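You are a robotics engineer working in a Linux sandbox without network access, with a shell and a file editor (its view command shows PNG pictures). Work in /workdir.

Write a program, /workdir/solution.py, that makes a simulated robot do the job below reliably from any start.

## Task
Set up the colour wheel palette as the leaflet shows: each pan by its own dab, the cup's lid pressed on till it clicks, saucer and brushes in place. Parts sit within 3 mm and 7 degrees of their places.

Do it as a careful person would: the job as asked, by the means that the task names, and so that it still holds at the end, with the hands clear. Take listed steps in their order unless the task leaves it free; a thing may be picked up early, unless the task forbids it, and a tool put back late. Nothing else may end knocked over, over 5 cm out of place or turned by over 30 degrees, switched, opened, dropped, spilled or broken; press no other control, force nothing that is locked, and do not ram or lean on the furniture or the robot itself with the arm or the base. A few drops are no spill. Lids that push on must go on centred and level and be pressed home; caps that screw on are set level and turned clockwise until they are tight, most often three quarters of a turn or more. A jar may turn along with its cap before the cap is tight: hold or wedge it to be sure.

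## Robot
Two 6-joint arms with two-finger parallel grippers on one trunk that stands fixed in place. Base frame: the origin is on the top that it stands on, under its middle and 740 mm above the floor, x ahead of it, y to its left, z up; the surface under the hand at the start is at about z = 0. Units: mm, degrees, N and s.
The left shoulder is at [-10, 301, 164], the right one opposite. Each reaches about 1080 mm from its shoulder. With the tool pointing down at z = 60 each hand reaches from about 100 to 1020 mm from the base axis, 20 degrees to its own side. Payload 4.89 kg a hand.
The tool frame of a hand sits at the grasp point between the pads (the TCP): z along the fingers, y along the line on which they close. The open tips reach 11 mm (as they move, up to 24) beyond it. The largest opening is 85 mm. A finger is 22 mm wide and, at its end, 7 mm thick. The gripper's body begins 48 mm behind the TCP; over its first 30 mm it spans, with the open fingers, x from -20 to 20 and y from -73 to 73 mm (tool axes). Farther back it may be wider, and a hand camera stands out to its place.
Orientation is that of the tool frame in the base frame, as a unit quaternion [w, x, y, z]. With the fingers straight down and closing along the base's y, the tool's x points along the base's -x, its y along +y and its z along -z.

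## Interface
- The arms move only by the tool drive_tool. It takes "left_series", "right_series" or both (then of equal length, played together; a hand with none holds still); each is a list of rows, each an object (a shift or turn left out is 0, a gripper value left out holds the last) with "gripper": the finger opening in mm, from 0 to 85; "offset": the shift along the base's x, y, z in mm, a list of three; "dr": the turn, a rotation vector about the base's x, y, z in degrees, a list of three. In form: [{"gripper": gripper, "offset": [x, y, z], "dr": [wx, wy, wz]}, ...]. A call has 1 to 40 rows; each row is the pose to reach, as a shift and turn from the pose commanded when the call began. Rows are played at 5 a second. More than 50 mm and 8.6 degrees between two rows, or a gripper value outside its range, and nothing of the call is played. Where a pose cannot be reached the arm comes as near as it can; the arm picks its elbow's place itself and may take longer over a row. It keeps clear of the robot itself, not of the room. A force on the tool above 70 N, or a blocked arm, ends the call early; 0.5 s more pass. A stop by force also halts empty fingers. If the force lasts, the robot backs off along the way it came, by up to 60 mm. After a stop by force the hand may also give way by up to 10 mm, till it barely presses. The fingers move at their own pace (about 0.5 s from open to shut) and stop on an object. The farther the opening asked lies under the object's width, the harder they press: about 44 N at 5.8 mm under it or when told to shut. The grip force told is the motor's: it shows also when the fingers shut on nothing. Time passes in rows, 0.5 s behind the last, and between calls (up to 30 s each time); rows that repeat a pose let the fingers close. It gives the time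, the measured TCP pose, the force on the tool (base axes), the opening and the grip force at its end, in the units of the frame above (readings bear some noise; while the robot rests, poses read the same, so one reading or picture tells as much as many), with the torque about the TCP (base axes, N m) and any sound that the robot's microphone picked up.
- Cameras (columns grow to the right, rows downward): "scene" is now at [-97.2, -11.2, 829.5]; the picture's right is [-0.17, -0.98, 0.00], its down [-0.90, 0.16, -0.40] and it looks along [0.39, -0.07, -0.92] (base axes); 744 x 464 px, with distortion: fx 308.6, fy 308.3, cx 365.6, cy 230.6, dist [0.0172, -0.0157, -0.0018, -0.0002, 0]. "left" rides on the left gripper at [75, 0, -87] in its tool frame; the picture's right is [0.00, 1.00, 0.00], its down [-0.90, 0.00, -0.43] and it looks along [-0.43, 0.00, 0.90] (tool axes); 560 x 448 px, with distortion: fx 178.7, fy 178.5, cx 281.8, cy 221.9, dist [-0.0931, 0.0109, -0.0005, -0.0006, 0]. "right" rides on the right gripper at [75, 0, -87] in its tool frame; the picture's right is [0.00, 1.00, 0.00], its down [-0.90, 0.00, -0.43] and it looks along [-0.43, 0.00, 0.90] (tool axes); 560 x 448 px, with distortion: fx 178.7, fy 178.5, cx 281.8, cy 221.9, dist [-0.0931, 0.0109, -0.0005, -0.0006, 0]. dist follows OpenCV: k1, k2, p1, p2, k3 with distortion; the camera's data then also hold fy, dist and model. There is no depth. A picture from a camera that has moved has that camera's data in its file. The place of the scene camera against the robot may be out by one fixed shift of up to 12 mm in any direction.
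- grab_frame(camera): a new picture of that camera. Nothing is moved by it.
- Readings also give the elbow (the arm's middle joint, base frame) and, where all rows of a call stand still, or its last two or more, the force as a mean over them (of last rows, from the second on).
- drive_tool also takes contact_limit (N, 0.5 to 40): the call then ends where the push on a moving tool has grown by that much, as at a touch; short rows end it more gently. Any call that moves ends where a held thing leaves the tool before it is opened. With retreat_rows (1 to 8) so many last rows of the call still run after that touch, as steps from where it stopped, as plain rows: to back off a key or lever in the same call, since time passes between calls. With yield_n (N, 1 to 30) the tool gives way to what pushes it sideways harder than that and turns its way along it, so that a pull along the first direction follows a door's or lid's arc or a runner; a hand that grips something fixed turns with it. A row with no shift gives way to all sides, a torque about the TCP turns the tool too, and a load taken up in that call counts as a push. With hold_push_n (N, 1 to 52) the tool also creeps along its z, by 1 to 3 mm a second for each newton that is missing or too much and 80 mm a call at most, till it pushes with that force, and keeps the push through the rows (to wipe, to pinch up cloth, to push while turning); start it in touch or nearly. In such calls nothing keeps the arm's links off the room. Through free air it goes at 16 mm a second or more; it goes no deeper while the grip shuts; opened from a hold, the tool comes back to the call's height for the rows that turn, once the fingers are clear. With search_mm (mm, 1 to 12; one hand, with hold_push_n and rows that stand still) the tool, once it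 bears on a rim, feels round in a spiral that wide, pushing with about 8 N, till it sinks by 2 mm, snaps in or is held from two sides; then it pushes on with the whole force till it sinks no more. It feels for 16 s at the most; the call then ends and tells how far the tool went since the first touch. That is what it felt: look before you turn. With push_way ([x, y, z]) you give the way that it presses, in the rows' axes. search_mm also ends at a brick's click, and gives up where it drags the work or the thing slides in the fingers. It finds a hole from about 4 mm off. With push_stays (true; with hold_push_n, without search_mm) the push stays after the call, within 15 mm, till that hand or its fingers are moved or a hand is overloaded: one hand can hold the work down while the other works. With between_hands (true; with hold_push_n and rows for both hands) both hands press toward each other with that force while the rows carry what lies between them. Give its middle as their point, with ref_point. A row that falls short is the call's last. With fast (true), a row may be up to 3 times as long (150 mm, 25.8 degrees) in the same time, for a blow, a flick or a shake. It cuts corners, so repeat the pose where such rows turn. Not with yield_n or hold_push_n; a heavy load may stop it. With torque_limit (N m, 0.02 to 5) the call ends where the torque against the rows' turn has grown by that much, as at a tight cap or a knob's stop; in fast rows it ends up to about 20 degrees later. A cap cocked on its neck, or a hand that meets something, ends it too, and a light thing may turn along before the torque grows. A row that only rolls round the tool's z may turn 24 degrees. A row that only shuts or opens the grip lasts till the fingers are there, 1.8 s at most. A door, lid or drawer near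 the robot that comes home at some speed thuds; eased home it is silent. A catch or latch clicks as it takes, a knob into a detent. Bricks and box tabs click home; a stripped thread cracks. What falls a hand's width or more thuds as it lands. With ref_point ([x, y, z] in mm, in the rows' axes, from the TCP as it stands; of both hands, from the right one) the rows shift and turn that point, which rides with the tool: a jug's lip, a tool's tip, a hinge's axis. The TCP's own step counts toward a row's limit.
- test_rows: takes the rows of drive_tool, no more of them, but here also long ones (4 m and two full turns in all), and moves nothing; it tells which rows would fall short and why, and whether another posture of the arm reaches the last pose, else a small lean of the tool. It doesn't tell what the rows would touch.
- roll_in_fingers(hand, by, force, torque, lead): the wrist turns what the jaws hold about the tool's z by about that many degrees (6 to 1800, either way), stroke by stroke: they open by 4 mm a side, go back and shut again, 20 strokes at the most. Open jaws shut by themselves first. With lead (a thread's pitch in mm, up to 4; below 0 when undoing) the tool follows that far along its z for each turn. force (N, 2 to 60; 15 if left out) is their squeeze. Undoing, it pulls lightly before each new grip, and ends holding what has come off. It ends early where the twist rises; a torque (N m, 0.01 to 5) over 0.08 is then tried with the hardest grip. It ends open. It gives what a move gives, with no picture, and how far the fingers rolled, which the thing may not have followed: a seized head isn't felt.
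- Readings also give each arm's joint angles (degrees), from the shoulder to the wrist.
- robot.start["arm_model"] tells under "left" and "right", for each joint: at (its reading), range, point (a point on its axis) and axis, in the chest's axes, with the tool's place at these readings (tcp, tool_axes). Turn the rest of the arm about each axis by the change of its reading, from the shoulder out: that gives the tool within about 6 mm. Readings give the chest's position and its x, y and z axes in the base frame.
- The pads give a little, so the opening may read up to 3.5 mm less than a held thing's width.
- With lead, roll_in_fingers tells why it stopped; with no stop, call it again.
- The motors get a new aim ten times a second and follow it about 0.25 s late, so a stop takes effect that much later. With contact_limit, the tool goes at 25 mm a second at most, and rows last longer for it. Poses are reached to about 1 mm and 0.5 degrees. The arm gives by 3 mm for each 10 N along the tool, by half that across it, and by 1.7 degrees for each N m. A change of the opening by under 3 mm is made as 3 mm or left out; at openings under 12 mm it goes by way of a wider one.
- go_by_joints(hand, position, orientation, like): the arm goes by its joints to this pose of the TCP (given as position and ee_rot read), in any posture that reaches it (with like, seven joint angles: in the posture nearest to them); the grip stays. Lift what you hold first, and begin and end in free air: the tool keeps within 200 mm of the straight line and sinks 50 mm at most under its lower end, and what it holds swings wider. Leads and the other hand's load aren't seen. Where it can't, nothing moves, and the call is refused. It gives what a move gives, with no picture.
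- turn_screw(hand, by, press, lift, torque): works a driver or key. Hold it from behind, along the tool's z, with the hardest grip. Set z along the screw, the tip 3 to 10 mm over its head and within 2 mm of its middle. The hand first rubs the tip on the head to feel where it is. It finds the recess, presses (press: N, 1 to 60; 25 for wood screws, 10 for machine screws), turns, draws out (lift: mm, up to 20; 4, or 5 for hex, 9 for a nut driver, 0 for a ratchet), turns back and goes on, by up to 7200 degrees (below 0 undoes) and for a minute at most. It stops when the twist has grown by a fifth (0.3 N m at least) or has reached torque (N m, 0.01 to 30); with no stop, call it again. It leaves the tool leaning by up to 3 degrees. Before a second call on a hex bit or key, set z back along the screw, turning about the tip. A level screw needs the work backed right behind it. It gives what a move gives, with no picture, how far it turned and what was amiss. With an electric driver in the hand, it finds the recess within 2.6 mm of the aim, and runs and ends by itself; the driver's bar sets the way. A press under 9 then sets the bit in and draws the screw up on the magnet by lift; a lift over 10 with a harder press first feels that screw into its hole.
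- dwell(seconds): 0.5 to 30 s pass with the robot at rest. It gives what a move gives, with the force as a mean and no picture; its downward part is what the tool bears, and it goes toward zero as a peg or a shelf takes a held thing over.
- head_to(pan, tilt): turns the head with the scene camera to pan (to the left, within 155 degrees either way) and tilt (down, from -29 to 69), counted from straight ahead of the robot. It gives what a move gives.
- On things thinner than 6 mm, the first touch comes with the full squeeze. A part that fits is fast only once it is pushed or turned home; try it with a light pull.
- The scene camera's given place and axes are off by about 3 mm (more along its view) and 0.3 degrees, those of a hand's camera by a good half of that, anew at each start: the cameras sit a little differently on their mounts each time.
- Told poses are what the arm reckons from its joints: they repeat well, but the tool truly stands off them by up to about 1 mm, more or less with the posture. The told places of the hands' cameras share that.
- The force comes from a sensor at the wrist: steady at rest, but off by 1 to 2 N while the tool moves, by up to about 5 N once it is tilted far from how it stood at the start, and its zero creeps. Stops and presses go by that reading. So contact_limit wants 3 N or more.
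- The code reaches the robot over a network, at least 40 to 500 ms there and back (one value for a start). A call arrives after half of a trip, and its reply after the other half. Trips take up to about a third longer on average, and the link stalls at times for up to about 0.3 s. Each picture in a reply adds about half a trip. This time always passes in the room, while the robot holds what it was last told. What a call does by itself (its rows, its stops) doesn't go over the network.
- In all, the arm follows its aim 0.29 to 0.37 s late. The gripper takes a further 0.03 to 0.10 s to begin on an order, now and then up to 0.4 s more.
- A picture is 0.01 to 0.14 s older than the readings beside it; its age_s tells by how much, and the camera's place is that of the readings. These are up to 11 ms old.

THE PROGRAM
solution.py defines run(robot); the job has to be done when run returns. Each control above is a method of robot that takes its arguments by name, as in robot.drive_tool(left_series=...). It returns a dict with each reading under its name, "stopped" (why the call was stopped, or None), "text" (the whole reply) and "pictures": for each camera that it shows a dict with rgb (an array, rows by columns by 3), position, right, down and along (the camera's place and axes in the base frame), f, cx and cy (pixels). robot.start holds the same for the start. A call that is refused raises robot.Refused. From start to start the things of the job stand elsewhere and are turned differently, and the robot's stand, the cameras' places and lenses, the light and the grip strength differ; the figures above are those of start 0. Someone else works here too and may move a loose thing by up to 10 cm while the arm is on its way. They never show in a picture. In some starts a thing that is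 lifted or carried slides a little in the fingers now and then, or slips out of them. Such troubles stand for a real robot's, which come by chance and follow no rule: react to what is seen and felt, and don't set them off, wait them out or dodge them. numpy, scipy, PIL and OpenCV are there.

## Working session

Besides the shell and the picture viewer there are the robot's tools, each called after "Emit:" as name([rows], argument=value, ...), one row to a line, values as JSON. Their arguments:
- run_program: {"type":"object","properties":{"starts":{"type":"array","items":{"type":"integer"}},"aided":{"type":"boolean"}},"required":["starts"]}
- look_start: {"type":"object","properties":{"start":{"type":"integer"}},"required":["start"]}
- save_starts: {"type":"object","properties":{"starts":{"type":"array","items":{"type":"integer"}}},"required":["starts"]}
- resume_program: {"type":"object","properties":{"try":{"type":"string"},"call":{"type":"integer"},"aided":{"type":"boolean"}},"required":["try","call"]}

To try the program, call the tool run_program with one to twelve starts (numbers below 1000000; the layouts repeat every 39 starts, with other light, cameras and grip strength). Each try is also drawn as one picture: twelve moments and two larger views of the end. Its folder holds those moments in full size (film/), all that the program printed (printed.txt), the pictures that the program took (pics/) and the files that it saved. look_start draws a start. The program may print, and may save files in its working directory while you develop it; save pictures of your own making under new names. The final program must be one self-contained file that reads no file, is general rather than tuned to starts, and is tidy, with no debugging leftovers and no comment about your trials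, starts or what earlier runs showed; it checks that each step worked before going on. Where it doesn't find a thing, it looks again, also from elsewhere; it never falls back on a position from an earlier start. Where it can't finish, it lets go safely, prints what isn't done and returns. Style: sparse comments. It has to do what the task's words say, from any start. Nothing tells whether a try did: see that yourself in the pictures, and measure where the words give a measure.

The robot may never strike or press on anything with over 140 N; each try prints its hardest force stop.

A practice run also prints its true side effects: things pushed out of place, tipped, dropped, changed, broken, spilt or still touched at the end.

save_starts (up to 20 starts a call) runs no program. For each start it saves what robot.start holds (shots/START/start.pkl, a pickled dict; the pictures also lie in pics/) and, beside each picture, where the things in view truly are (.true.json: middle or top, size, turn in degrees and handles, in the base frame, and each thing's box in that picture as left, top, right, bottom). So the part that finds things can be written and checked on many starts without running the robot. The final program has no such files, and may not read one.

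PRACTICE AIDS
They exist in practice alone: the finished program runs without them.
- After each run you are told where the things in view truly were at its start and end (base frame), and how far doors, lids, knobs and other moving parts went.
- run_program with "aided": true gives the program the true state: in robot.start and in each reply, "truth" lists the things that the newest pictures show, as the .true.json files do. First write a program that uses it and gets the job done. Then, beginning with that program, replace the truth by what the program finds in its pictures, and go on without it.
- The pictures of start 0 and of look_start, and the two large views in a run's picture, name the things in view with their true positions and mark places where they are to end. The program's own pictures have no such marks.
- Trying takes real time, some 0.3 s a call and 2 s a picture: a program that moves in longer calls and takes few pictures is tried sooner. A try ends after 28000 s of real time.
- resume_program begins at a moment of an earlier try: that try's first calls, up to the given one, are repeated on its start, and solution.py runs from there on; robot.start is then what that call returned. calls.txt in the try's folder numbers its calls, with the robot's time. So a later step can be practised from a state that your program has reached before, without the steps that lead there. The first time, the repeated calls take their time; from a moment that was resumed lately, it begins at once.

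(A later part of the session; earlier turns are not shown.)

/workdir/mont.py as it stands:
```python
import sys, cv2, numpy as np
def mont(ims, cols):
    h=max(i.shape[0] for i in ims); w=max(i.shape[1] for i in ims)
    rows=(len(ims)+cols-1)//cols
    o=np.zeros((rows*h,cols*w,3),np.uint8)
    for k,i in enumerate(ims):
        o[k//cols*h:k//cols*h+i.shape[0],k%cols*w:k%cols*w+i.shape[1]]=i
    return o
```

View /workdir/runs/003_start4/pics/000_scene.png

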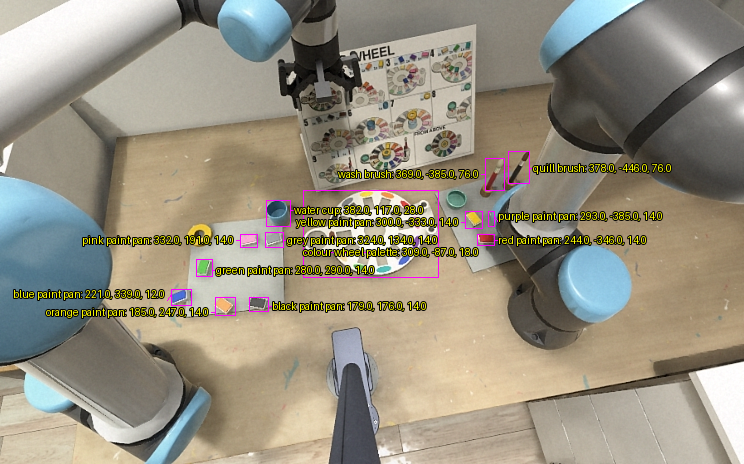

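```bash
cd /workdir; python3 -c "
import pickle, numpy as np
for s in range(39):
    d=pickle.load(open(f'shots/{s}/start.pkl','rb'))
    p=d['pictures']
    print(s,d['left_position'],d['right_position'],d['left_joint angles'],d['right_joint angles'],d['head pan, tilt'],p['scene']['position'],p['scene']['f'],p['left']['f'],p['right']['f'],p['left']['rgb'].shape,p['left']['dist'][:2], d['arm_model']['left']['point'][0],d['arm_model']['right']['point'][0])
"
python3 -c "
import cv2
from mont import *
ims=[cv2.imread(f'shots/{s}/pics/000_scene.png')[60:380,150:600] for s in range(7,23)]
cv2.imwrite('tmp/b.png',mont(ims,4))
ims=[cv2.imread(f'shots/{s}/pics/000_scene.png')[60:380,150:600] for s in range(23,39)]
cv2.imwrite('tmp/c.png',mont(ims,4))
"
```

```text
0 [474.9, 19.7, 287.2] [464.3, -465.4, 274.7] [30.6, 9.8, 0.0, 88.1, 98.0, 90.0, 30.7] [-25.7, -14.1, 0.0, 112.8, 98.7, 90.0, -25.7] [-10.1, 66.4] [-97.2 -11.2 829.5] 308.6 178.7 178.7 (448, 560, 3) [-0.0931  0.0109] [60.0, 420.0, 0.0] [60.0, -420.0, 0.0]
1 [473.2, -38.7, 299.3] [531.5, -562.1, 333.2] [35.4, 15.2, 0.0, 79.6, 95.0, 89.9, 35.4] [-32.7, -2.5, 0.0, 94.5, 92.0, 89.9, -32.6] [-9.7, 60.6] [-89.1 -12.2 836.4] 309.7 178.7 178.7 (448, 560, 3) [-0.0931  0.0109] [60.0, 420.0, 0.0] [60.0, -420.0, 0.0]
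2 [384.3, -56.1, 312.3] [351.7, -886.7, 334.6] [42.3, 9.4, 0.0, 84.9, 94.3, 90.0, 42.3] [-72.1, 5.7, 0.0, 85.8, 91.5, 90.0, -72.2] [-8.6, 61.3] [-89.8 -10.6 835.5] 305.1 178.7 178.7 (448, 560, 3) [-0.0931  0.0109] [60.0, 420.0, 0.0] [60.0, -420.0, 0.0]
3 [474.8, -11.6, 300.8] [469.1, -552.2, 243.3] [33.2, 12.6, 0.0, 82.6, 95.2, 90.0, 33.2] [-36.2, -9.7, 0.0, 114.2, 104.5, 89.9, -36.1] [3.9, 59.6] [-87.    4.8 837.6] 330.6 178.7 178.7 (448, 560, 3) [-0.0931  0.0109] [60.0, 420.0, 0.0] [60.0, -420.0, 0.0]
4 [474.5, -21.7, 268.4] [301.5, -774.8, 297.6] [34.1, 14.2, 0.0, 85.5, 99.8, 90.0, 34.1] [-74.0, -11.1, 0.0, 107.2, 96.1, 90.0, -74.0] [-9.3, 63.4] [-92.8 -11.  833. ] 392.6 178.7 178.7 (448, 560, 3) [-0.0931  0.0109] [60.0, 420.0, 0.0] [60.0, -420.0, 0.0]
5 [474.7, 15.6, 272.2] [504.0, -530.1, 267.1] [30.9, 10.5, 0.0, 89.4, 100.0, 90.0, 30.9] [-31.0, -6.4, 0.0, 107.7, 101.3, 90.0, -30.9] [4.1, 65.2] [-94.7   4.6 830.9] 340.4 178.7 178.7 (448, 560, 3) [-0.0931  0.0109] [60.0, 420.0, 0.0] [60.0, -420.0, 0.0]
6 [474.8, 19.7, 297.9] [501.8, -468.9, 255.4] [30.5, 9.7, 0.0, 86.6, 96.1, 89.9, 30.7] [-23.9, -7.9, 0.0, 110.8, 102.9, 89.9, -23.9] [-10.6, 63.8] [-93.8 -12.5 832.5] 378.7 178.7 178.7 (448, 560, 3) [-0.0931  0.0109] [60.0, 420.0, 0.0] [60.0, -420.0, 0.0]
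7 [474.6, -15.0, 295.2] [455.8, -456.5, 278.7] [33.5, 13.1, 0.0, 82.9, 95.9, 90.0, 33.5] [-25.0, -15.6, 0.0, 113.3, 97.7, 90.0, -25.1] [0.5, 65.4] [-9.480e+01  5.000e-01  8.307e+02] 372.0 178.7 178.7 (448, 560, 3) [-0.0931  0.0109] [60.0, 420.0, 0.0] [60.0, -420.0, 0.0]
8 [472.3, -46.8, 275.8] [376.2, -460.9, 345.6] [36.1, 16.4, 0.0, 81.4, 97.8, 90.0, 36.1] [-32.3, -28.1, 0.0, 111.0, 83.0, 90.0, -32.3] [-12.0, 62.1] [-91.7 -14.6 834.6] 377.7 178.7 178.7 (448, 560, 3) [-0.0931  0.0109] [60.0, 420.0, 0.0] [60.0, -420.0, 0.0]
9 [473.7, -31.4, 263.7] [421.6, -475.2, 301.6] [34.8, 15.2, 0.0, 84.8, 100.0, 90.0, 34.9] [-30.2, -20.9, 0.0, 113.5, 92.5, 89.9, -30.4] [-12.6, 60.8] [-90.  -15.7 836.2] 310.1 178.7 178.7 (448, 560, 3) [-0.0931  0.0109] [60.0, 420.0, 0.0] [60.0, -420.0, 0.0]
10 [558.7, 47.6, 252.8] [388.9, -461.0, 276.8] [24.3, 16.9, 0.0, 84.3, 101.2, 90.0, 24.3] [-31.0, -26.3, 0.0, 120.1, 93.8, 90.0, -31.0] [-4.0, 60.8] [-88.5  -5.  836.2] 375.8 178.7 178.7 (448, 560, 3) [-0.0931  0.0109] [60.0, 420.0, 0.0] [60.0, -420.0, 0.0]
11 [474.8, -10.5, 255.4] [168.0, -808.0, 345.5] [33.1, 13.5, 0.0, 88.3, 101.8, 90.0, 33.2] [-93.9, -15.3, 0.0, 103.3, 88.0, 90.0, -93.9] [-11.1, 63.6] [-93.5 -13.1 832.8] 313.2 178.7 178.7 (448, 560, 3) [-0.0931  0.0109] [60.0, 420.0, 0.0] [60.0, -420.0, 0.0]
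12 [388.1, -8.7, 343.5] [158.0, -799.0, 304.1] [38.2, 4.2, 0.0, 86.1, 90.3, 90.0, 38.2] [-95.6, -16.9, 0.0, 110.5, 93.6, 90.0, -95.6] [-12.7, 63.6] [-93.9 -15.  832.7] 326.4 178.7 178.7 (448, 560, 3) [-0.0931  0.0109] [60.0, 420.0, 0.0] [60.0, -420.0, 0.0]
13 [643.9, 67.9, 249.4] [513.8, -539.9, 271.8] [19.8, 25.2, 0.0, 73.2, 98.4, 90.0, 19.8] [-31.4, -4.8, 0.0, 105.6, 100.9, 90.0, -31.4] [-2.9, 64.0] [-92.9  -3.4 832.3] 359.4 178.7 178.7 (448, 560, 3) [-0.0931  0.0109] [60.0, 420.0, 0.0] [60.0, -420.0, 0.0]
14 [474.5, -21.0, 272.5] [344.5, -733.3, 278.2] [34.0, 14.0, 0.0, 85.0, 99.1, 90.0, 34.1] [-66.3, -11.7, 0.0, 110.5, 98.9, 90.0, -66.3] [-3.6, 64.1] [-93.1  -4.2 832.2] 367.6 178.7 178.7 (448, 560, 3) [-0.0931  0.0109] [60.0, 420.0, 0.0] [60.0, -420.0, 0.0]
15 [472.0, -50.6, 256.5] [206.3, -929.8, 302.8] [36.4, 17.2, 0.0, 83.3, 100.6, 90.0, 36.5] [-88.7, 3.2, 0.0, 93.2, 96.4, 90.0, -88.7] [-22.6, 62.8] [-96.5 -26.5 833.7] 323.0 178.7 178.7 (448, 560, 3) [-0.0931  0.0109] [60.0, 420.0, 0.0] [60.0, -420.0, 0.0]
16 [560.1, -31.3, 319.5] [163.5, -803.7, 276.9] [30.6, 23.3, 0.0, 65.6, 88.9, 90.0, 30.6] [-94.6, -15.6, 0.0, 113.6, 98.0, 90.0, -94.6] [-10.2, 61.9] [-91.  -12.4 834.8] 362.0 178.7 178.7 (448, 560, 3) [-0.0931  0.0109] [60.0, 420.0, 0.0] [60.0, -420.0, 0.0]
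17 [561.0, 16.9, 302.5] [563.5, -504.2, 281.5] [26.8, 18.9, 0.0, 74.3, 93.2, 90.0, 26.8] [-24.8, 0.8, 0.0, 98.9, 99.7, 90.0, -24.8] [2.4, 62.8] [-91.2   2.9 833.7] 306.5 178.7 178.7 (448, 560, 3) [-0.0931  0.0109] [60.0, 420.0, 0.0] [60.0, -420.0, 0.0]
18 [560.8, 21.3, 345.2] [555.6, -448.7, 297.6] [26.5, 18.4, 0.0, 68.7, 87.1, 90.0, 26.4] [-19.0, -1.5, 0.0, 98.7, 97.2, 90.0, -19.0] [-11.3, 65.0] [-95.6 -12.9 831.1] 311.7 178.7 178.7 (448, 560, 3) [-0.0931  0.0109] [60.0, 420.0, 0.0] [60.0, -420.0, 0.0]
19 [473.7, -27.4, 257.6] [317.5, -785.1, 320.6] [34.5, 15.0, 0.0, 86.1, 101.0, 90.0, 34.5] [-72.3, -8.8, 0.0, 101.9, 93.1, 90.0, -72.3] [-13.5, 65.5] [-96.8 -15.2 830.5] 334.3 178.7 178.7 (448, 560, 3) [-0.0931  0.0109] [60.0, 420.0, 0.0] [60.0, -420.0, 0.0]
20 [556.4, 70.5, 326.7] [479.3, -377.3, 253.8] [22.4, 13.6, 0.0, 77.6, 91.3, 90.0, 22.4] [-12.9, -11.4, 0.0, 113.9, 102.6, 89.9, -13.0] [-9.1, 62.8] [-91.9 -10.9 833.8] 393.2 178.7 178.7 (448, 560, 3) [-0.0931  0.0109] [60.0, 420.0, 0.0] [60.0, -420.0, 0.0]
21 [561.0, -11.9, 302.1] [158.5, -798.5, 245.3] [29.1, 21.6, 0.0, 70.6, 92.1, 90.0, 29.2] [-95.5, -15.7, 0.0, 118.4, 102.7, 90.0, -95.6] [-4.0, 58.8] [-85.9  -5.1 838.7] 301.1 178.7 178.7 (448, 560, 3) [-0.0931  0.0109] [60.0, 420.0, 0.0] [60.0, -420.0, 0.0]
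22 [384.2, -57.8, 332.9] [316.2, -789.2, 284.9] [42.4, 9.4, 0.0, 81.8, 91.3, 90.0, 42.4] [-72.6, -8.0, 0.0, 106.5, 98.5, 90.0, -72.6] [-11.9, 63.1] [-93.  -14.2 833.4] 321.8 178.7 178.7 (448, 560, 3) [-0.0931  0.0109] [60.0, 420.0, 0.0] [60.0, -420.0, 0.0]
23 [557.6, 60.3, 268.9] [525.4, -495.4, 251.5] [23.3, 15.3, 0.0, 83.9, 99.2, 90.0, 23.2] [-25.7, -3.9, 0.0, 107.8, 104.0, 90.0, -25.8] [-2.6, 64.7] [-93.9  -3.  831.5] 313.3 178.7 178.7 (448, 560, 3) [-0.0931  0.0109] [60.0, 420.0, 0.0] [60.0, -420.0, 0.0]
24 [552.8, 99.2, 304.9] [538.9, -427.0, 349.7] [19.9, 11.1, 0.0, 83.9, 95.1, 90.0, 20.0] [-17.1, -4.4, 0.0, 93.8, 89.5, 90.0, -17.1] [-8.0, 65.1] [-95.1  -9.1 831. ] 325.9 178.7 178.7 (448, 560, 3) [-0.0931  0.0109] [60.0, 420.0, 0.0] [60.0, -420.0, 0.0]
25 [560.6, 17.3, 302.8] [539.1, -476.9, 275.3] [26.8, 18.8, 0.0, 74.4, 93.2, 89.9, 26.8] [-22.9, -2.9, 0.0, 103.3, 100.4, 90.2, -22.9] [1.2, 64.2] [-93.1   1.3 832.1] 385.5 178.7 178.7 (448, 560, 3) [-0.0931  0.0109] [60.0, 420.0, 0.0] [60.0, -420.0, 0.0]
26 [474.4, 2.8, 271.4] [589.6, -500.6, 288.0] [32.0, 11.7, 0.0, 88.1, 99.8, 90.0, 32.0] [-23.3, 4.1, 0.0, 94.4, 98.4, 89.7, -23.1] [-10.6, 62.8] [-92.3 -12.7 833.7] 316.4 178.7 178.7 (448, 560, 3) [-0.0931  0.0109] [60.0, 420.0, 0.0] [60.0, -420.0, 0.0]
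27 [474.4, 18.8, 296.3] [576.7, -540.6, 324.0] [30.7, 9.7, 0.0, 86.8, 96.6, 90.0, 30.7] [-27.8, 2.9, 0.0, 90.4, 93.3, 90.0, -27.8] [-8.4, 64.2] [-93.9  -9.9 832. ] 359.3 178.7 178.7 (448, 560, 3) [-0.0931  0.0109] [60.0, 420.0, 0.0] [60.0, -420.0, 0.0]
28 [559.2, -45.5, 305.3] [543.9, -527.9, 306.2] [31.7, 24.6, 0.0, 65.8, 90.5, 90.0, 31.7] [-28.3, -1.7, 0.0, 97.7, 95.9, 90.0, -28.3] [-0.3, 62.2] [-9.020e+01 -4.000e-01  8.345e+02] 308.8 178.7 178.7 (448, 560, 3) [-0.0931  0.0109] [60.0, 420.0, 0.0] [60.0, -420.0, 0.0]
29 [474.6, -19.3, 280.8] [514.6, -575.8, 322.1] [33.8, 13.7, 0.0, 84.2, 97.9, 90.0, 33.9] [-35.1, -4.1, 0.0, 97.6, 93.6, 90.0, -35.1] [-1.7, 60.1] [-87.5  -2.2 837.1] 300.6 178.7 178.7 (448, 560, 3) [-0.0931  0.0109] [60.0, 420.0, 0.0] [60.0, -420.0, 0.0]
30 [557.7, -63.9, 313.1] [357.9, -475.1, 339.3] [33.1, 26.5, 0.0, 61.9, 88.4, 90.0, 33.1] [-36.8, -30.7, 0.0, 113.1, 82.4, 90.0, -36.8] [-12.6, 63.9] [-94.4 -14.7 832.3] 307.5 178.7 178.7 (448, 560, 3) [-0.0931  0.0109] [60.0, 420.0, 0.0] [60.0, -420.0, 0.0]
31 [558.5, 53.1, 264.1] [546.7, -439.4, 250.8] [23.8, 16.1, 0.0, 83.7, 99.8, 90.0, 23.8] [-18.3, -1.6, 0.0, 105.7, 104.1, 90.0, -18.3] [-7.6, 64.0] [-93.5  -8.9 832.3] 320.5 178.7 178.7 (448, 560, 3) [-0.0931  0.0109] [60.0, 420.0, 0.0] [60.0, -420.0, 0.0]
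32 [385.1, -51.4, 326.8] [306.7, -778.9, 256.4] [41.9, 8.8, 0.0, 83.4, 92.2, 90.0, 41.9] [-73.4, -9.3, 0.0, 111.8, 102.6, 90.0, -73.4] [-5.9, 64.3] [-93.6  -6.8 831.9] 311.9 178.7 178.7 (448, 560, 3) [-0.0931  0.0109] [60.0, 420.0, 0.0] [60.0, -420.0, 0.0]
33 [474.6, -2.7, 299.7] [401.4, -471.1, 273.2] [32.5, 11.8, 0.0, 83.9, 95.7, 90.0, 32.5] [-31.5, -23.9, 0.0, 119.4, 95.4, 89.9, -31.4] [-18.3, 64.1] [-96.4 -21.  832.1] 314.3 178.7 178.7 (448, 560, 3) [-0.0931  0.0109] [60.0, 420.0, 0.0] [60.0, -420.0, 0.0]
34 [388.9, -13.8, 335.9] [556.6, -491.4, 307.4] [38.6, 4.8, 0.0, 86.5, 91.4, 90.0, 38.7] [-23.7, -0.9, 0.0, 96.7, 95.8, 90.0, -23.8] [0.1, 64.3] [-9.320e+01  1.000e-01  8.319e+02] 304.0 178.7 178.7 (448, 560, 3) [-0.0931  0.0109] [60.0, 420.0, 0.0] [60.0, -420.0, 0.0]
35 [560.3, 31.1, 241.4] [343.5, -753.7, 343.5] [25.7, 18.7, 0.0, 83.5, 102.2, 90.0, 25.7] [-67.5, -10.2, 0.0, 99.7, 89.5, 90.0, -67.5] [-11.1, 64.7] [-95.1 -12.9 831.4] 326.5 178.7 178.7 (448, 560, 3) [-0.0931  0.0109] [60.0, 420.0, 0.0] [60.0, -420.0, 0.0]
36 [474.8, 3.9, 268.7] [515.9, -604.0, 342.0] [32.0, 11.7, 0.0, 88.5, 100.3, 90.1, 31.9] [-37.9, -2.6, 0.0, 93.2, 90.5, 89.9, -37.9] [2.2, 65.0] [-94.2   2.5 831.1] 306.2 178.7 178.7 (448, 560, 3) [-0.0931  0.0109] [60.0, 420.0, 0.0] [60.0, -420.0, 0.0]
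37 [560.6, 12.1, 330.0] [431.4, -419.9, 272.5] [27.2, 19.2, 0.0, 69.8, 89.0, 90.0, 27.2] [-21.2, -19.6, 0.0, 116.9, 97.3, 90.0, -21.2] [-12.4, 65.5] [-96.5 -14.  830.5] 314.6 178.7 178.7 (448, 560, 3) [-0.0931  0.0109] [60.0, 420.0, 0.0] [60.0, -420.0, 0.0]
38 [560.7, 25.5, 348.2] [471.6, -391.1, 306.5] [26.1, 18.1, 0.0, 68.7, 86.8, 89.9, 26.0] [-14.9, -13.8, 0.0, 107.9, 94.3, 90.1, -15.0] [0.8, 63.6] [-92.3   0.9 832.7] 315.3 178.7 178.7 (448, 560, 3) [-0.0931  0.0109] [60.0, 420.0, 0.0] [60.0, -420.0, 0.0]
```

View /workdir/tmp/b.png

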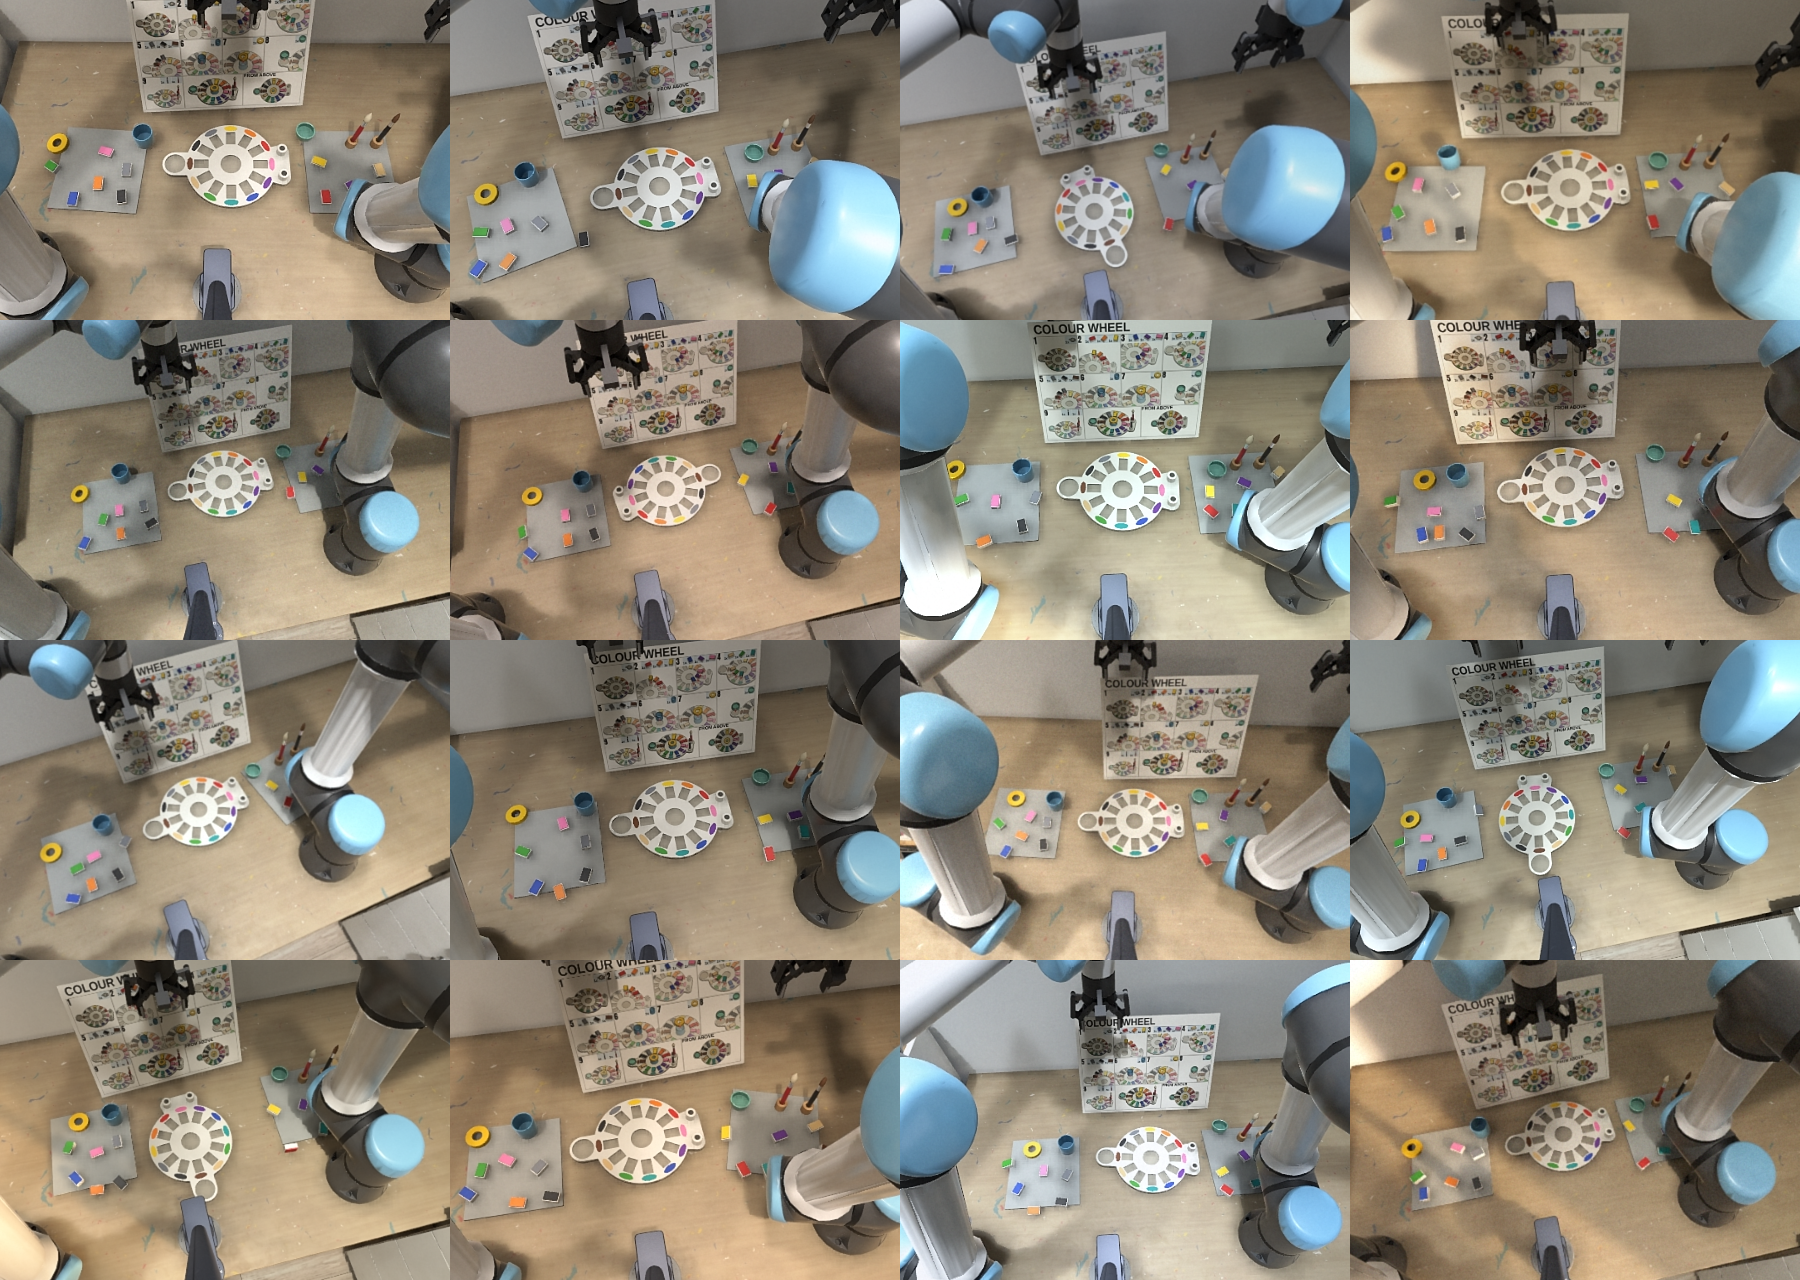

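View /workdir/tmp/c.png

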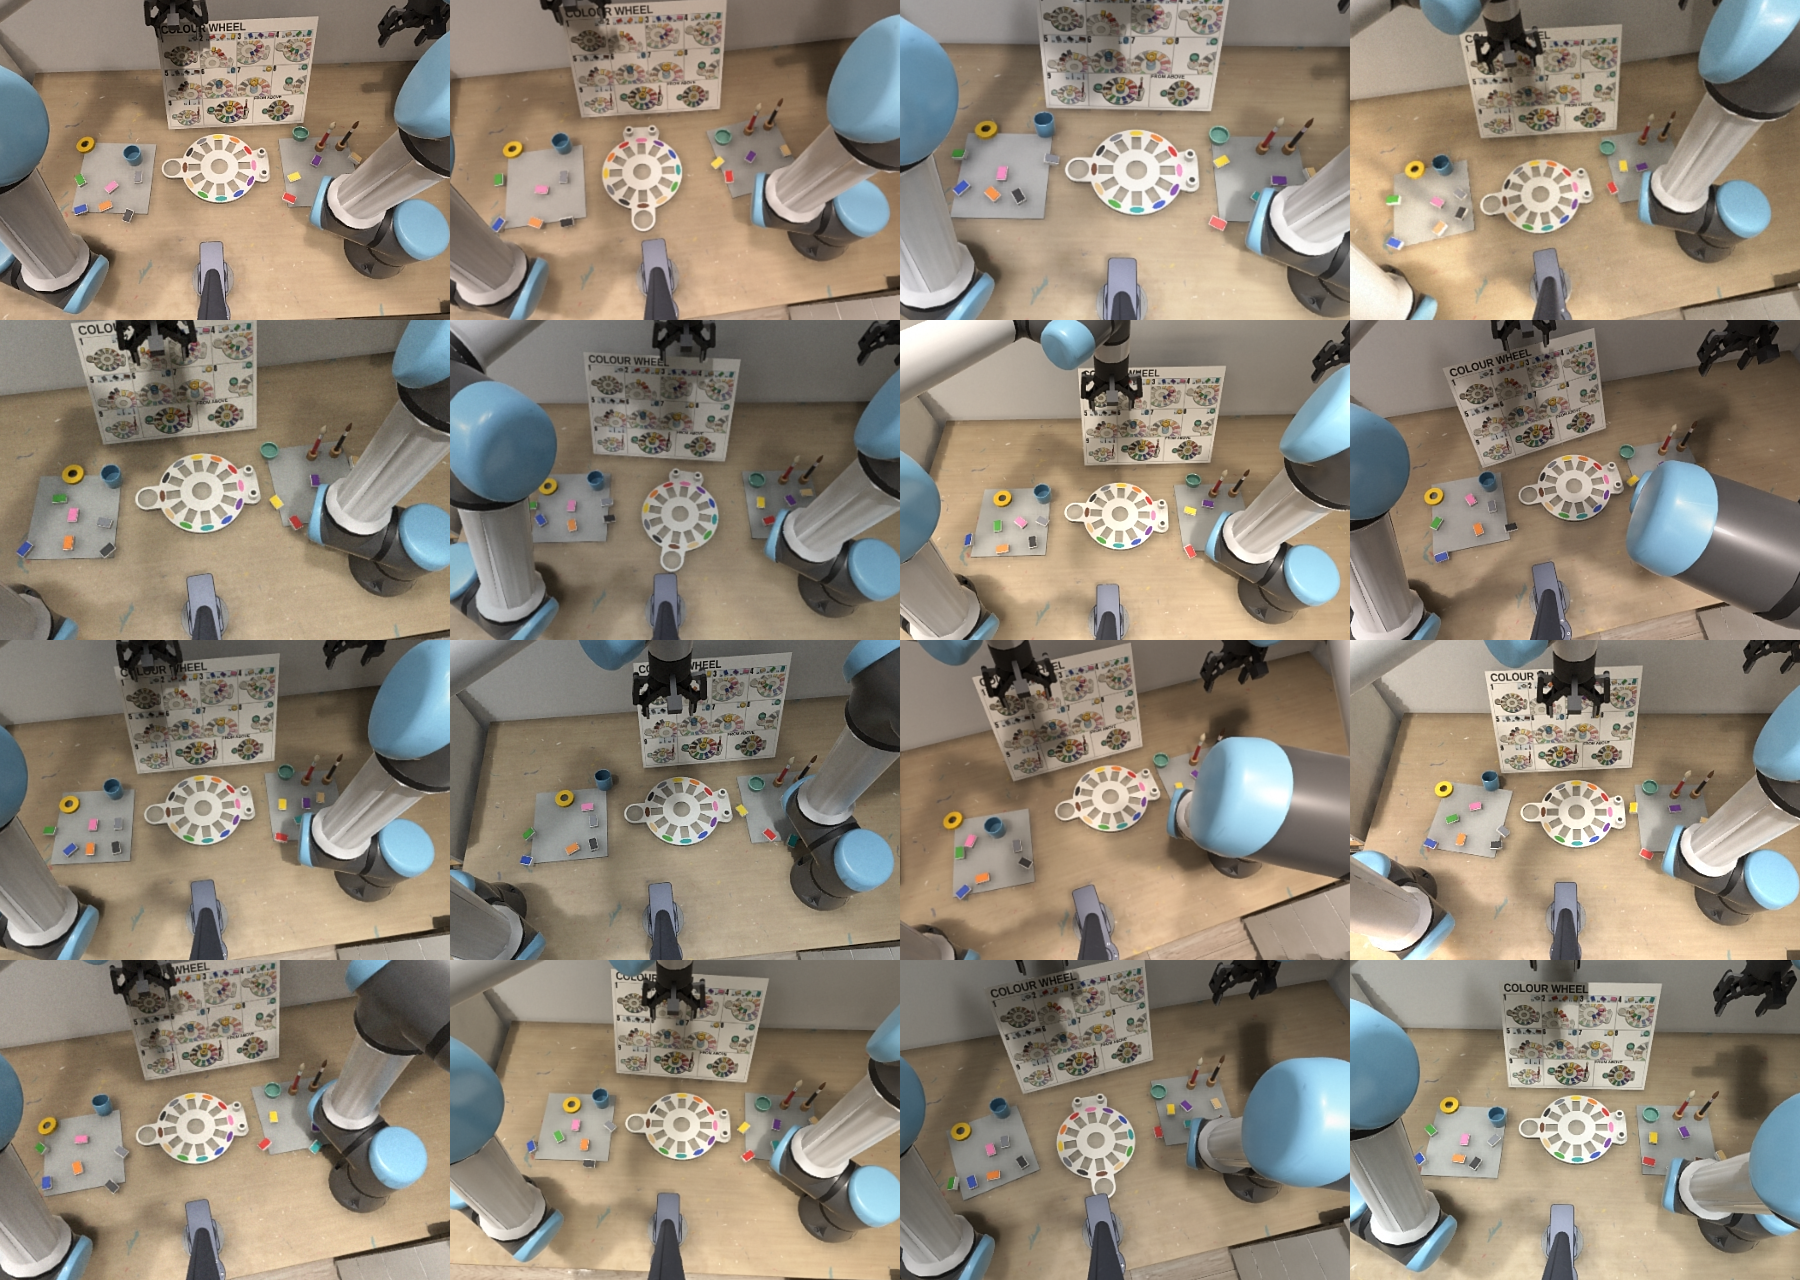

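```bash
cd /workdir; cat > solution.py <<'E'
import numpy as np, pickle, time
from scipy.spatial.transform import Rotation as Rot
def quat(q): return Rot.from_quat([q[1],q[2],q[3],q[0]])
DOWN=Rot.from_matrix(np.diag([-1.,1,-1]))
def ori(yaw,pitch=0): return Rot.from_euler('z',yaw,degrees=True)*Rot.from_euler('y',pitch,degrees=True)*DOWN
class A:
    def __init__(s,r): s.r=r; s.last=r.start; s.n=0; s.log=[]
    def pose(s,h): return np.array(s.last[h+'_position']),quat(s.last[h+'_ee_rot'])
    def go(s,h,p,R,g=None,**k):
        p0,R0=s.pose(h); d=np.array(p)-p0; w=(R*R0.inv()).as_rotvec(degrees=True)
        n=int(max(np.linalg.norm(d)/40,np.linalg.norm(w)/8,1))+1
        rows=[dict(offset=(d*i/n).tolist(),dr=(w*i/n).tolist()) for i in range(1,n+1)]
        if g is not None:
            for r in rows: r['gripper']=g
        t=time.time()
        s.last=s.r.drive_tool(**{h+'_series':rows},**k)
        p1,R1=s.pose(h)
        print(h,p,'err',(p1-p).round(2),(R1*R.inv()).as_rotvec(degrees=True).round(2),s.last['stopped'],list(s.last['pictures']),s.last[h+'_joint angles'],s.last['time_s'],round(time.time()-t,2))
    def pic(s,h):
        r=s.r.grab_frame(camera=h)
        s.log.append(dict(pic=r['pictures'][h],truth=r.get('truth'),hand=h,pose=(s.last.get(h+'_position'),s.last.get(h+'_ee_rot'))))
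        return r
def run(robot):
    a=A(robot)
    a.go('left',[300,20,290],ori(0))
    print(a.last['text'])
    print(a.last.keys())
    r=a.pic('left'); print(r['text'], r.keys())
    a.go('left',[400,0,230],ori(0,-35)); a.pic('left')
    a.go('left',[430,80,200],ori(0,-30)); a.pic('left')
    a.go('left',[430,-90,200],ori(0,-30)); a.pic('left')
    a.go('left',[400,-90,130],ori(0,-25)); a.pic('left')
    a.go('left',[400,60,130],ori(0,-25)); a.pic('left')
    a.go('left',[280,-9,130],ori(0,0)); a.pic('left')
    a.go('left',[280,-9,70],ori(0,0)); a.pic('left')
    a.go('left',[360,-9,70],ori(0,0)); a.pic('left')
    a.go('left',[280,-9,70],ori(-90,0)); a.pic('left')
    a.go('left',[280,100,150],ori(0,0))
    a.go('left',[330,280,150],ori(0,0)); a.pic('left')
    a.go('left',[420,300,80],ori(0,0)); a.pic('left')
    a.go('left',[330,300,50],ori(0,0)); a.pic('left')
    a.go('left',[330,300,200],ori(0,0))
    a.go('right',[330,-300,220],ori(0,0)); a.pic('right')
    a.go('right',[250,-300,180],ori(0,0)); a.pic('right')
    a.go('right',[280,-300,100],ori(0,0)); a.pic('right')
    pickle.dump(a.log,open('log.pkl','wb'))
E
```

```text
(no output)
```

Emit:
run_program(starts=[0], aided=true)

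```text
start 0: the program ran to its end; ended at 36 s after 34 calls; force stops 0; side effects: none; picture: runs/004_start0/film.png
truly, at the start (base frame, mm): colour wheel palette middle [226.0, -9.0, 18.0], turned -1.0 degrees; blue paint pan middle [203.0, 404.0, 12.0], turned 172.0 degrees; orange paint pan middle [178.0, 287.0, 12.0], turned -69.0 degrees; black paint pan middle [188.0, 211.0, 14.0], turned -74.0 degrees; green paint pan middle [260.0, 332.0, 14.0], turned -49.0 degrees; pink paint pan middle [314.0, 292.0, 14.0], turned -154.0 degrees; grey paint pan middle [307.0, 163.0, 8.0], turned -5.0 degrees; red paint pan middle [215.0, -206.0, 11.0], turned 0.0 degrees; teal paint pan middle [171.0, -291.0, 11.0], turned -107.0 degrees; brown paint pan middle [187.0, -422.0, 14.0], turned -23.0 degrees; yellow paint pan middle [301.0, -208.0, 12.0], turned 101.0 degrees; purple paint pan middle [246.0, -331.0, 14.0], turned -68.0 degrees; beige paint pan middle [293.0, -437.0, 11.0], turned 168.0 degrees; wash brush middle [362.0, -332.0, 76.0], turned -90.0 degrees; quill brush middle [362.0, -394.0, 76.0], turned -90.0 degrees; water cup middle [412.0, 261.0, 27.0], turned -38.0 degrees
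truly, at the end (base frame, mm): colour wheel palette middle [226.0, -9.0, 18.0], turned -1.0 degrees; blue paint pan middle [203.0, 404.0, 12.0], turned 172.0 degrees; orange paint pan middle [178.0, 287.0, 12.0], turned -69.0 degrees; black paint pan middle [188.0, 211.0, 14.0], turned -74.0 degrees; green paint pan middle [260.0, 332.0, 14.0], turned -49.0 degrees; pink paint pan middle [314.0, 292.0, 14.0], turned -154.0 degrees; grey paint pan middle [307.0, 163.0, 8.0], turned -5.0 degrees; red paint pan middle [215.0, -206.0, 11.0], turned 0.0 degrees; teal paint pan middle [171.0, -291.0, 11.0], turned -107.0 degrees; brown paint pan middle [187.0, -422.0, 14.0], turned -23.0 degrees; yellow paint pan middle [301.0, -208.0, 12.0], turned 101.0 degrees; purple paint pan middle [246.0, -331.0, 14.0], turned -68.0 degrees; beige paint pan middle [293.0, -437.0, 11.0], turned 168.0 degrees; wash brush middle [362.0, -332.0, 76.0], turned -90.0 degrees; quill brush middle [362.0, -394.0, 76.0], turned -90.0 degrees; water cup middle [412.0, 261.0, 27.0], turned -38.0 degrees
rque', 'left_opening', 'left_finger_force', 'left_joint angles', 'left_elbow', 'right_position', 'right_ee_rot', 'right_contact_force', 'right_wrist_torque', 'right_opening', 'right_finger_force', 'right_joint angles', 'right_elbow', "left joints allow a turn about the tool's z of", 'chest position', 'chest axes', 'head pan, tilt', 'truth', 'pictures'])
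taken dict_keys(['stopped', 'text', 'taken', 'truth', 'pictures'])
left [400, 0, 230] err [ 0.4 -0.  -0.8] [0.   0.45 0.  ] None [] [47.5, 2.7, 0.0, 118.3, 145.9, 114.6, 42.0] 3.8 2.12
left [430, 80, 200] err [-0.4  0.5  0.1] [ 0.06 -0.27 -0.22] None [] [35.3, -2.0, 0.0, 126.6, 150.2, 106.9, 31.2] 5.4 1.66
left [430, -90, 200] err [ 0.1 -1.3  0.2] [0.19 0.34 0.17] None [] [50.4, 16.4, 0.0, 103.4, 139.7, 112.6, 46.4] 7.5 2.1
left [400, -90, 130] err [0.1 0.2 0.3] [ 0.11 -0.54  0.02] None [] [51.4, 19.6, 0.0, 108.8, 145.0, 109.7, 48.5] 9.0 1.37
left [400, 60, 130] err [ 0.1  1.3 -0.1] [-0.51  0.4  -0.35] None [] [37.9, 4.4, 0.0, 129.6, 154.1, 104.4, 35.1] 10.8 1.84
left [280, -9, 130] err [-0.5 -0.9 -0.4] [ 0.34 -0.23 -0.11] None [] [47.0, 5.0, 0.0, 118.4, 123.3, 90.4, 46.9] 12.7 1.4
left [280, -9, 70] err [ 0.2 -0.1  0.5] [ 0.11  0.23 -0.11] None [] [46.7, 10.7, 0.0, 122.6, 133.2, 89.9, 46.5] 14.2 1.54
left [360, -9, 70] err [1.2 0.7 0.1] [-0.23  0.23  0.34] None [] [39.9, 15.5, 0.0, 116.3, 131.7, 89.7, 40.2] 15.7 1.4
left [280, -9, 70] err [-1.  -0.6 -0.4] [-0.32 -0.16 -0.4 ] None [] [46.8, 10.6, 0.0, 123.0, 133.9, 89.9, -43.5] 19.2 3.3
left [280, 100, 150] err [0.1 0.4 0. ] [-0.23 -0.11  0.34] None [] [35.2, -10.8, 0.0, 129.8, 119.1, 89.9, 35.6] 22.7 2.65
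left [330, 280, 150] err [-0.3 -0.6  0.2] [ 0.    0.23 -0.23] None [] [1.4, -26.1, 0.0, 139.1, 112.8, 90.0, 1.2] 24.5 2.03
left [420, 300, 80] err [ 0.7  0.3 -0.2] [0.11 0.11 0.23] None [] [-2.2, -4.3, 0.0, 137.0, 132.6, 90.1, -2.0] 26.4 1.5
left [330, 300, 50] err [-0.3  0.  -0.2] [ 0.   -0.23 -0.11] None [] [-3.0, -14.8, 0.0, 151.1, 136.5, 90.0, -3.1] 28.0 1.54
left [330, 300, 200] err [-0.3 -0.3  0.6] [ 0.11 -0.11 -0.11] None [] [-2.9, -31.2, 0.0, 133.7, 102.7, 90.1, -3.1] 29.9 1.88
right [330, -300, 220] err [-0.5 -0.2  0. ] [-0.23 -0.11  0.11] None [] [-2.9, -31.8, 0.0, 131.1, 99.4, 90.2, -2.9] 31.8 2.23
right [250, -300, 180] err [ 0.1 -0.1  0. ] [ 0.   -0.11  0.11] None [] [-4.4, -47.0, 0.0, 141.7, 94.8, 90.0, -4.5] 33.5 1.66
right [280, -300, 100] err [0.3 0.5 0.2] [ 0.    0.46 -0.46] None [] [-3.5, -33.9, 0.0, 150.2, 115.8, 90.0, -3.1] 35.2 1.23
```

```bash
cd /workdir; ls runs/004_start0 runs/004_start0/pics; head -30 runs/004_start0/printed.txt; head -5 runs/004_start0/calls.txt; python3 -c "
import pickle,cv2
from mont import *
L=pickle.load(open('runs/004_start0/log.pkl','rb'))
ims=[cv2.resize(l['pic']['rgb'][::-1,::-1,::-1],None,fx=1.5,fy=1.5,interpolation=cv2.INTER_CUBIC) for l in L]
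cv2.imwrite('tmp/a.png',mont(ims[1:5],2))
cv2.imwrite('tmp/b.png',mont(ims[6:10],2))
cv2.imwrite('tmp/c.png',mont(ims[10:16],2))
"
```

```text
runs/004_start0:
calls.txt
film
film.png
log.pkl
pics
printed.txt
solution.py

runs/004_start0/pics:
000_left.json
000_left.png
000_right.json
000_right.png
000_scene.json
000_scene.png
002_left.json
002_left.png
004_left.json
004_left.png
007_left.json
007_left.png
009_left.json
009_left.png
011_left.json
011_left.png
014_left.json
014_left.png
016_left.json
016_left.png
018_left.json
018_left.png
020_left.json
020_left.png
023_left.json
023_left.png
027_left.json
027_left.png
029_left.json
029_left.png
032_left.json
032_left.png
035_right.json
035_right.png
038_right.json
038_right.png
040_right.json
040_right.png
left [300, 20, 290] err [-0.3 -0.1  0.3] [ 0.   -0.34  0.23] None [] [42.5, -5.7, 0.0, 103.8, 98.3, 90.2, 42.7] 1.7 2.12
time_s: 1.7
left_position: [299.7, 19.9, 290.3]
left_ee_rot: [0.003, -0.002, 1.0, 0.0]
left_contact_force: [0.1, 0.8, -0.8]
left_wrist_torque: [-0.09, 0.01, -0.01]
left_opening: 85.2
left_finger_force: 0.0
left_joint angles: [42.5, -5.7, 0.0, 103.8, 98.3, 90.2, 42.7]
left_elbow: [23.9, 442.9, 587.1]
right_position: [464.3, -465.4, 274.6]
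right_ee_rot: [0.0, -0.001, 1.0, 0.0]
right_contact_force: [-0.2, 0.5, 0.1]
right_wrist_torque: [-0.06, -0.01, 0.0]
right_opening: 85.2
right_finger_force: 0.1
right_joint angles: [-25.6, -14.0, 0.0, 112.8, 98.7, 90.0, -25.7]
right_elbow: [-30.0, -369.0, 575.9]
left joints allow a turn about the tool's z of: [210.0, -130.0]
chest position: [-0.1, -0.1, 164.1]
chest axes: [[1.0, 0.0, 0.0], [0.0, 1.0, 0.0], [0.0, 0.0, 1.0]]
head pan, tilt: [-10.1, 66.4]
dict_keys(['stopped', 'text', 'time_s', 'left_position', 'left_ee_rot', 'left_contact_force', 'left_wrist_torque', 'left_opening', 'left_finger_force', 'left_joint angles', 'left_elbow', 'right_position', 'right_ee_rot', 'right_contact_force', 'right_wrist_torque', 'right_opening', 'right_finger_force', 'right_joint angles', 'right_elbow', "left joints allow a turn about the tool's z of", 'chest position', 'chest axes', 'head pan, tilt', 'truth', 'pictures'])
taken dict_keys(['stopped', 'text', 'taken', 'truth', 'pictures'])
left [400, 0, 230] err [ 0.4 -0.  -0.8] [0.   0.45 0.  ] None [] [47.5, 2.7, 0.0, 118.3, 145.9, 114.6, 42.0] 3.8 2.12
left [430, 80, 200] err [-0.4  0.5  0.1] [ 0.06 -0.27 -0.22] None [] [35.3, -2.0, 0.0, 126.6, 150.2, 106.9, 31.2] 5.4 1.66
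left [430, -90, 200] err [ 0.1 -1.3  0.2] [0.19 0.34 0.17] None [] [50.4, 16.4, 0.0, 103.4, 139.7, 112.6, 46.4] 7.5 2.1
left [400, -90, 130] err [0.1 0.2 0.3] [ 0.11 -0.54  0.02] None [] [51.4, 19.6, 0.0, 108.8, 145.0, 109.7, 48.5] 9.0 1.37
left [400, 60, 130] err [ 0.1  1.3 -0.1] [-0.51  0.4  -0.35] None [] [37.9, 4.4, 0.0, 129.6, 154.1, 104.4, 35.1] 10.8 1.84
left [280, -9, 130] err [-0.5 -0.9 -0.4] [ 0.34 -0.23 -0.11] None [] [47.0, 5.0, 0.0, 118.4, 123.3, 90.4, 46.9] 12.7 1.4
1 1.7 s drive_tool
2 1.9 s grab_frame
3 3.8 s drive_tool
4 4.0 s grab_frame
5 5.4 s drive_tool
```

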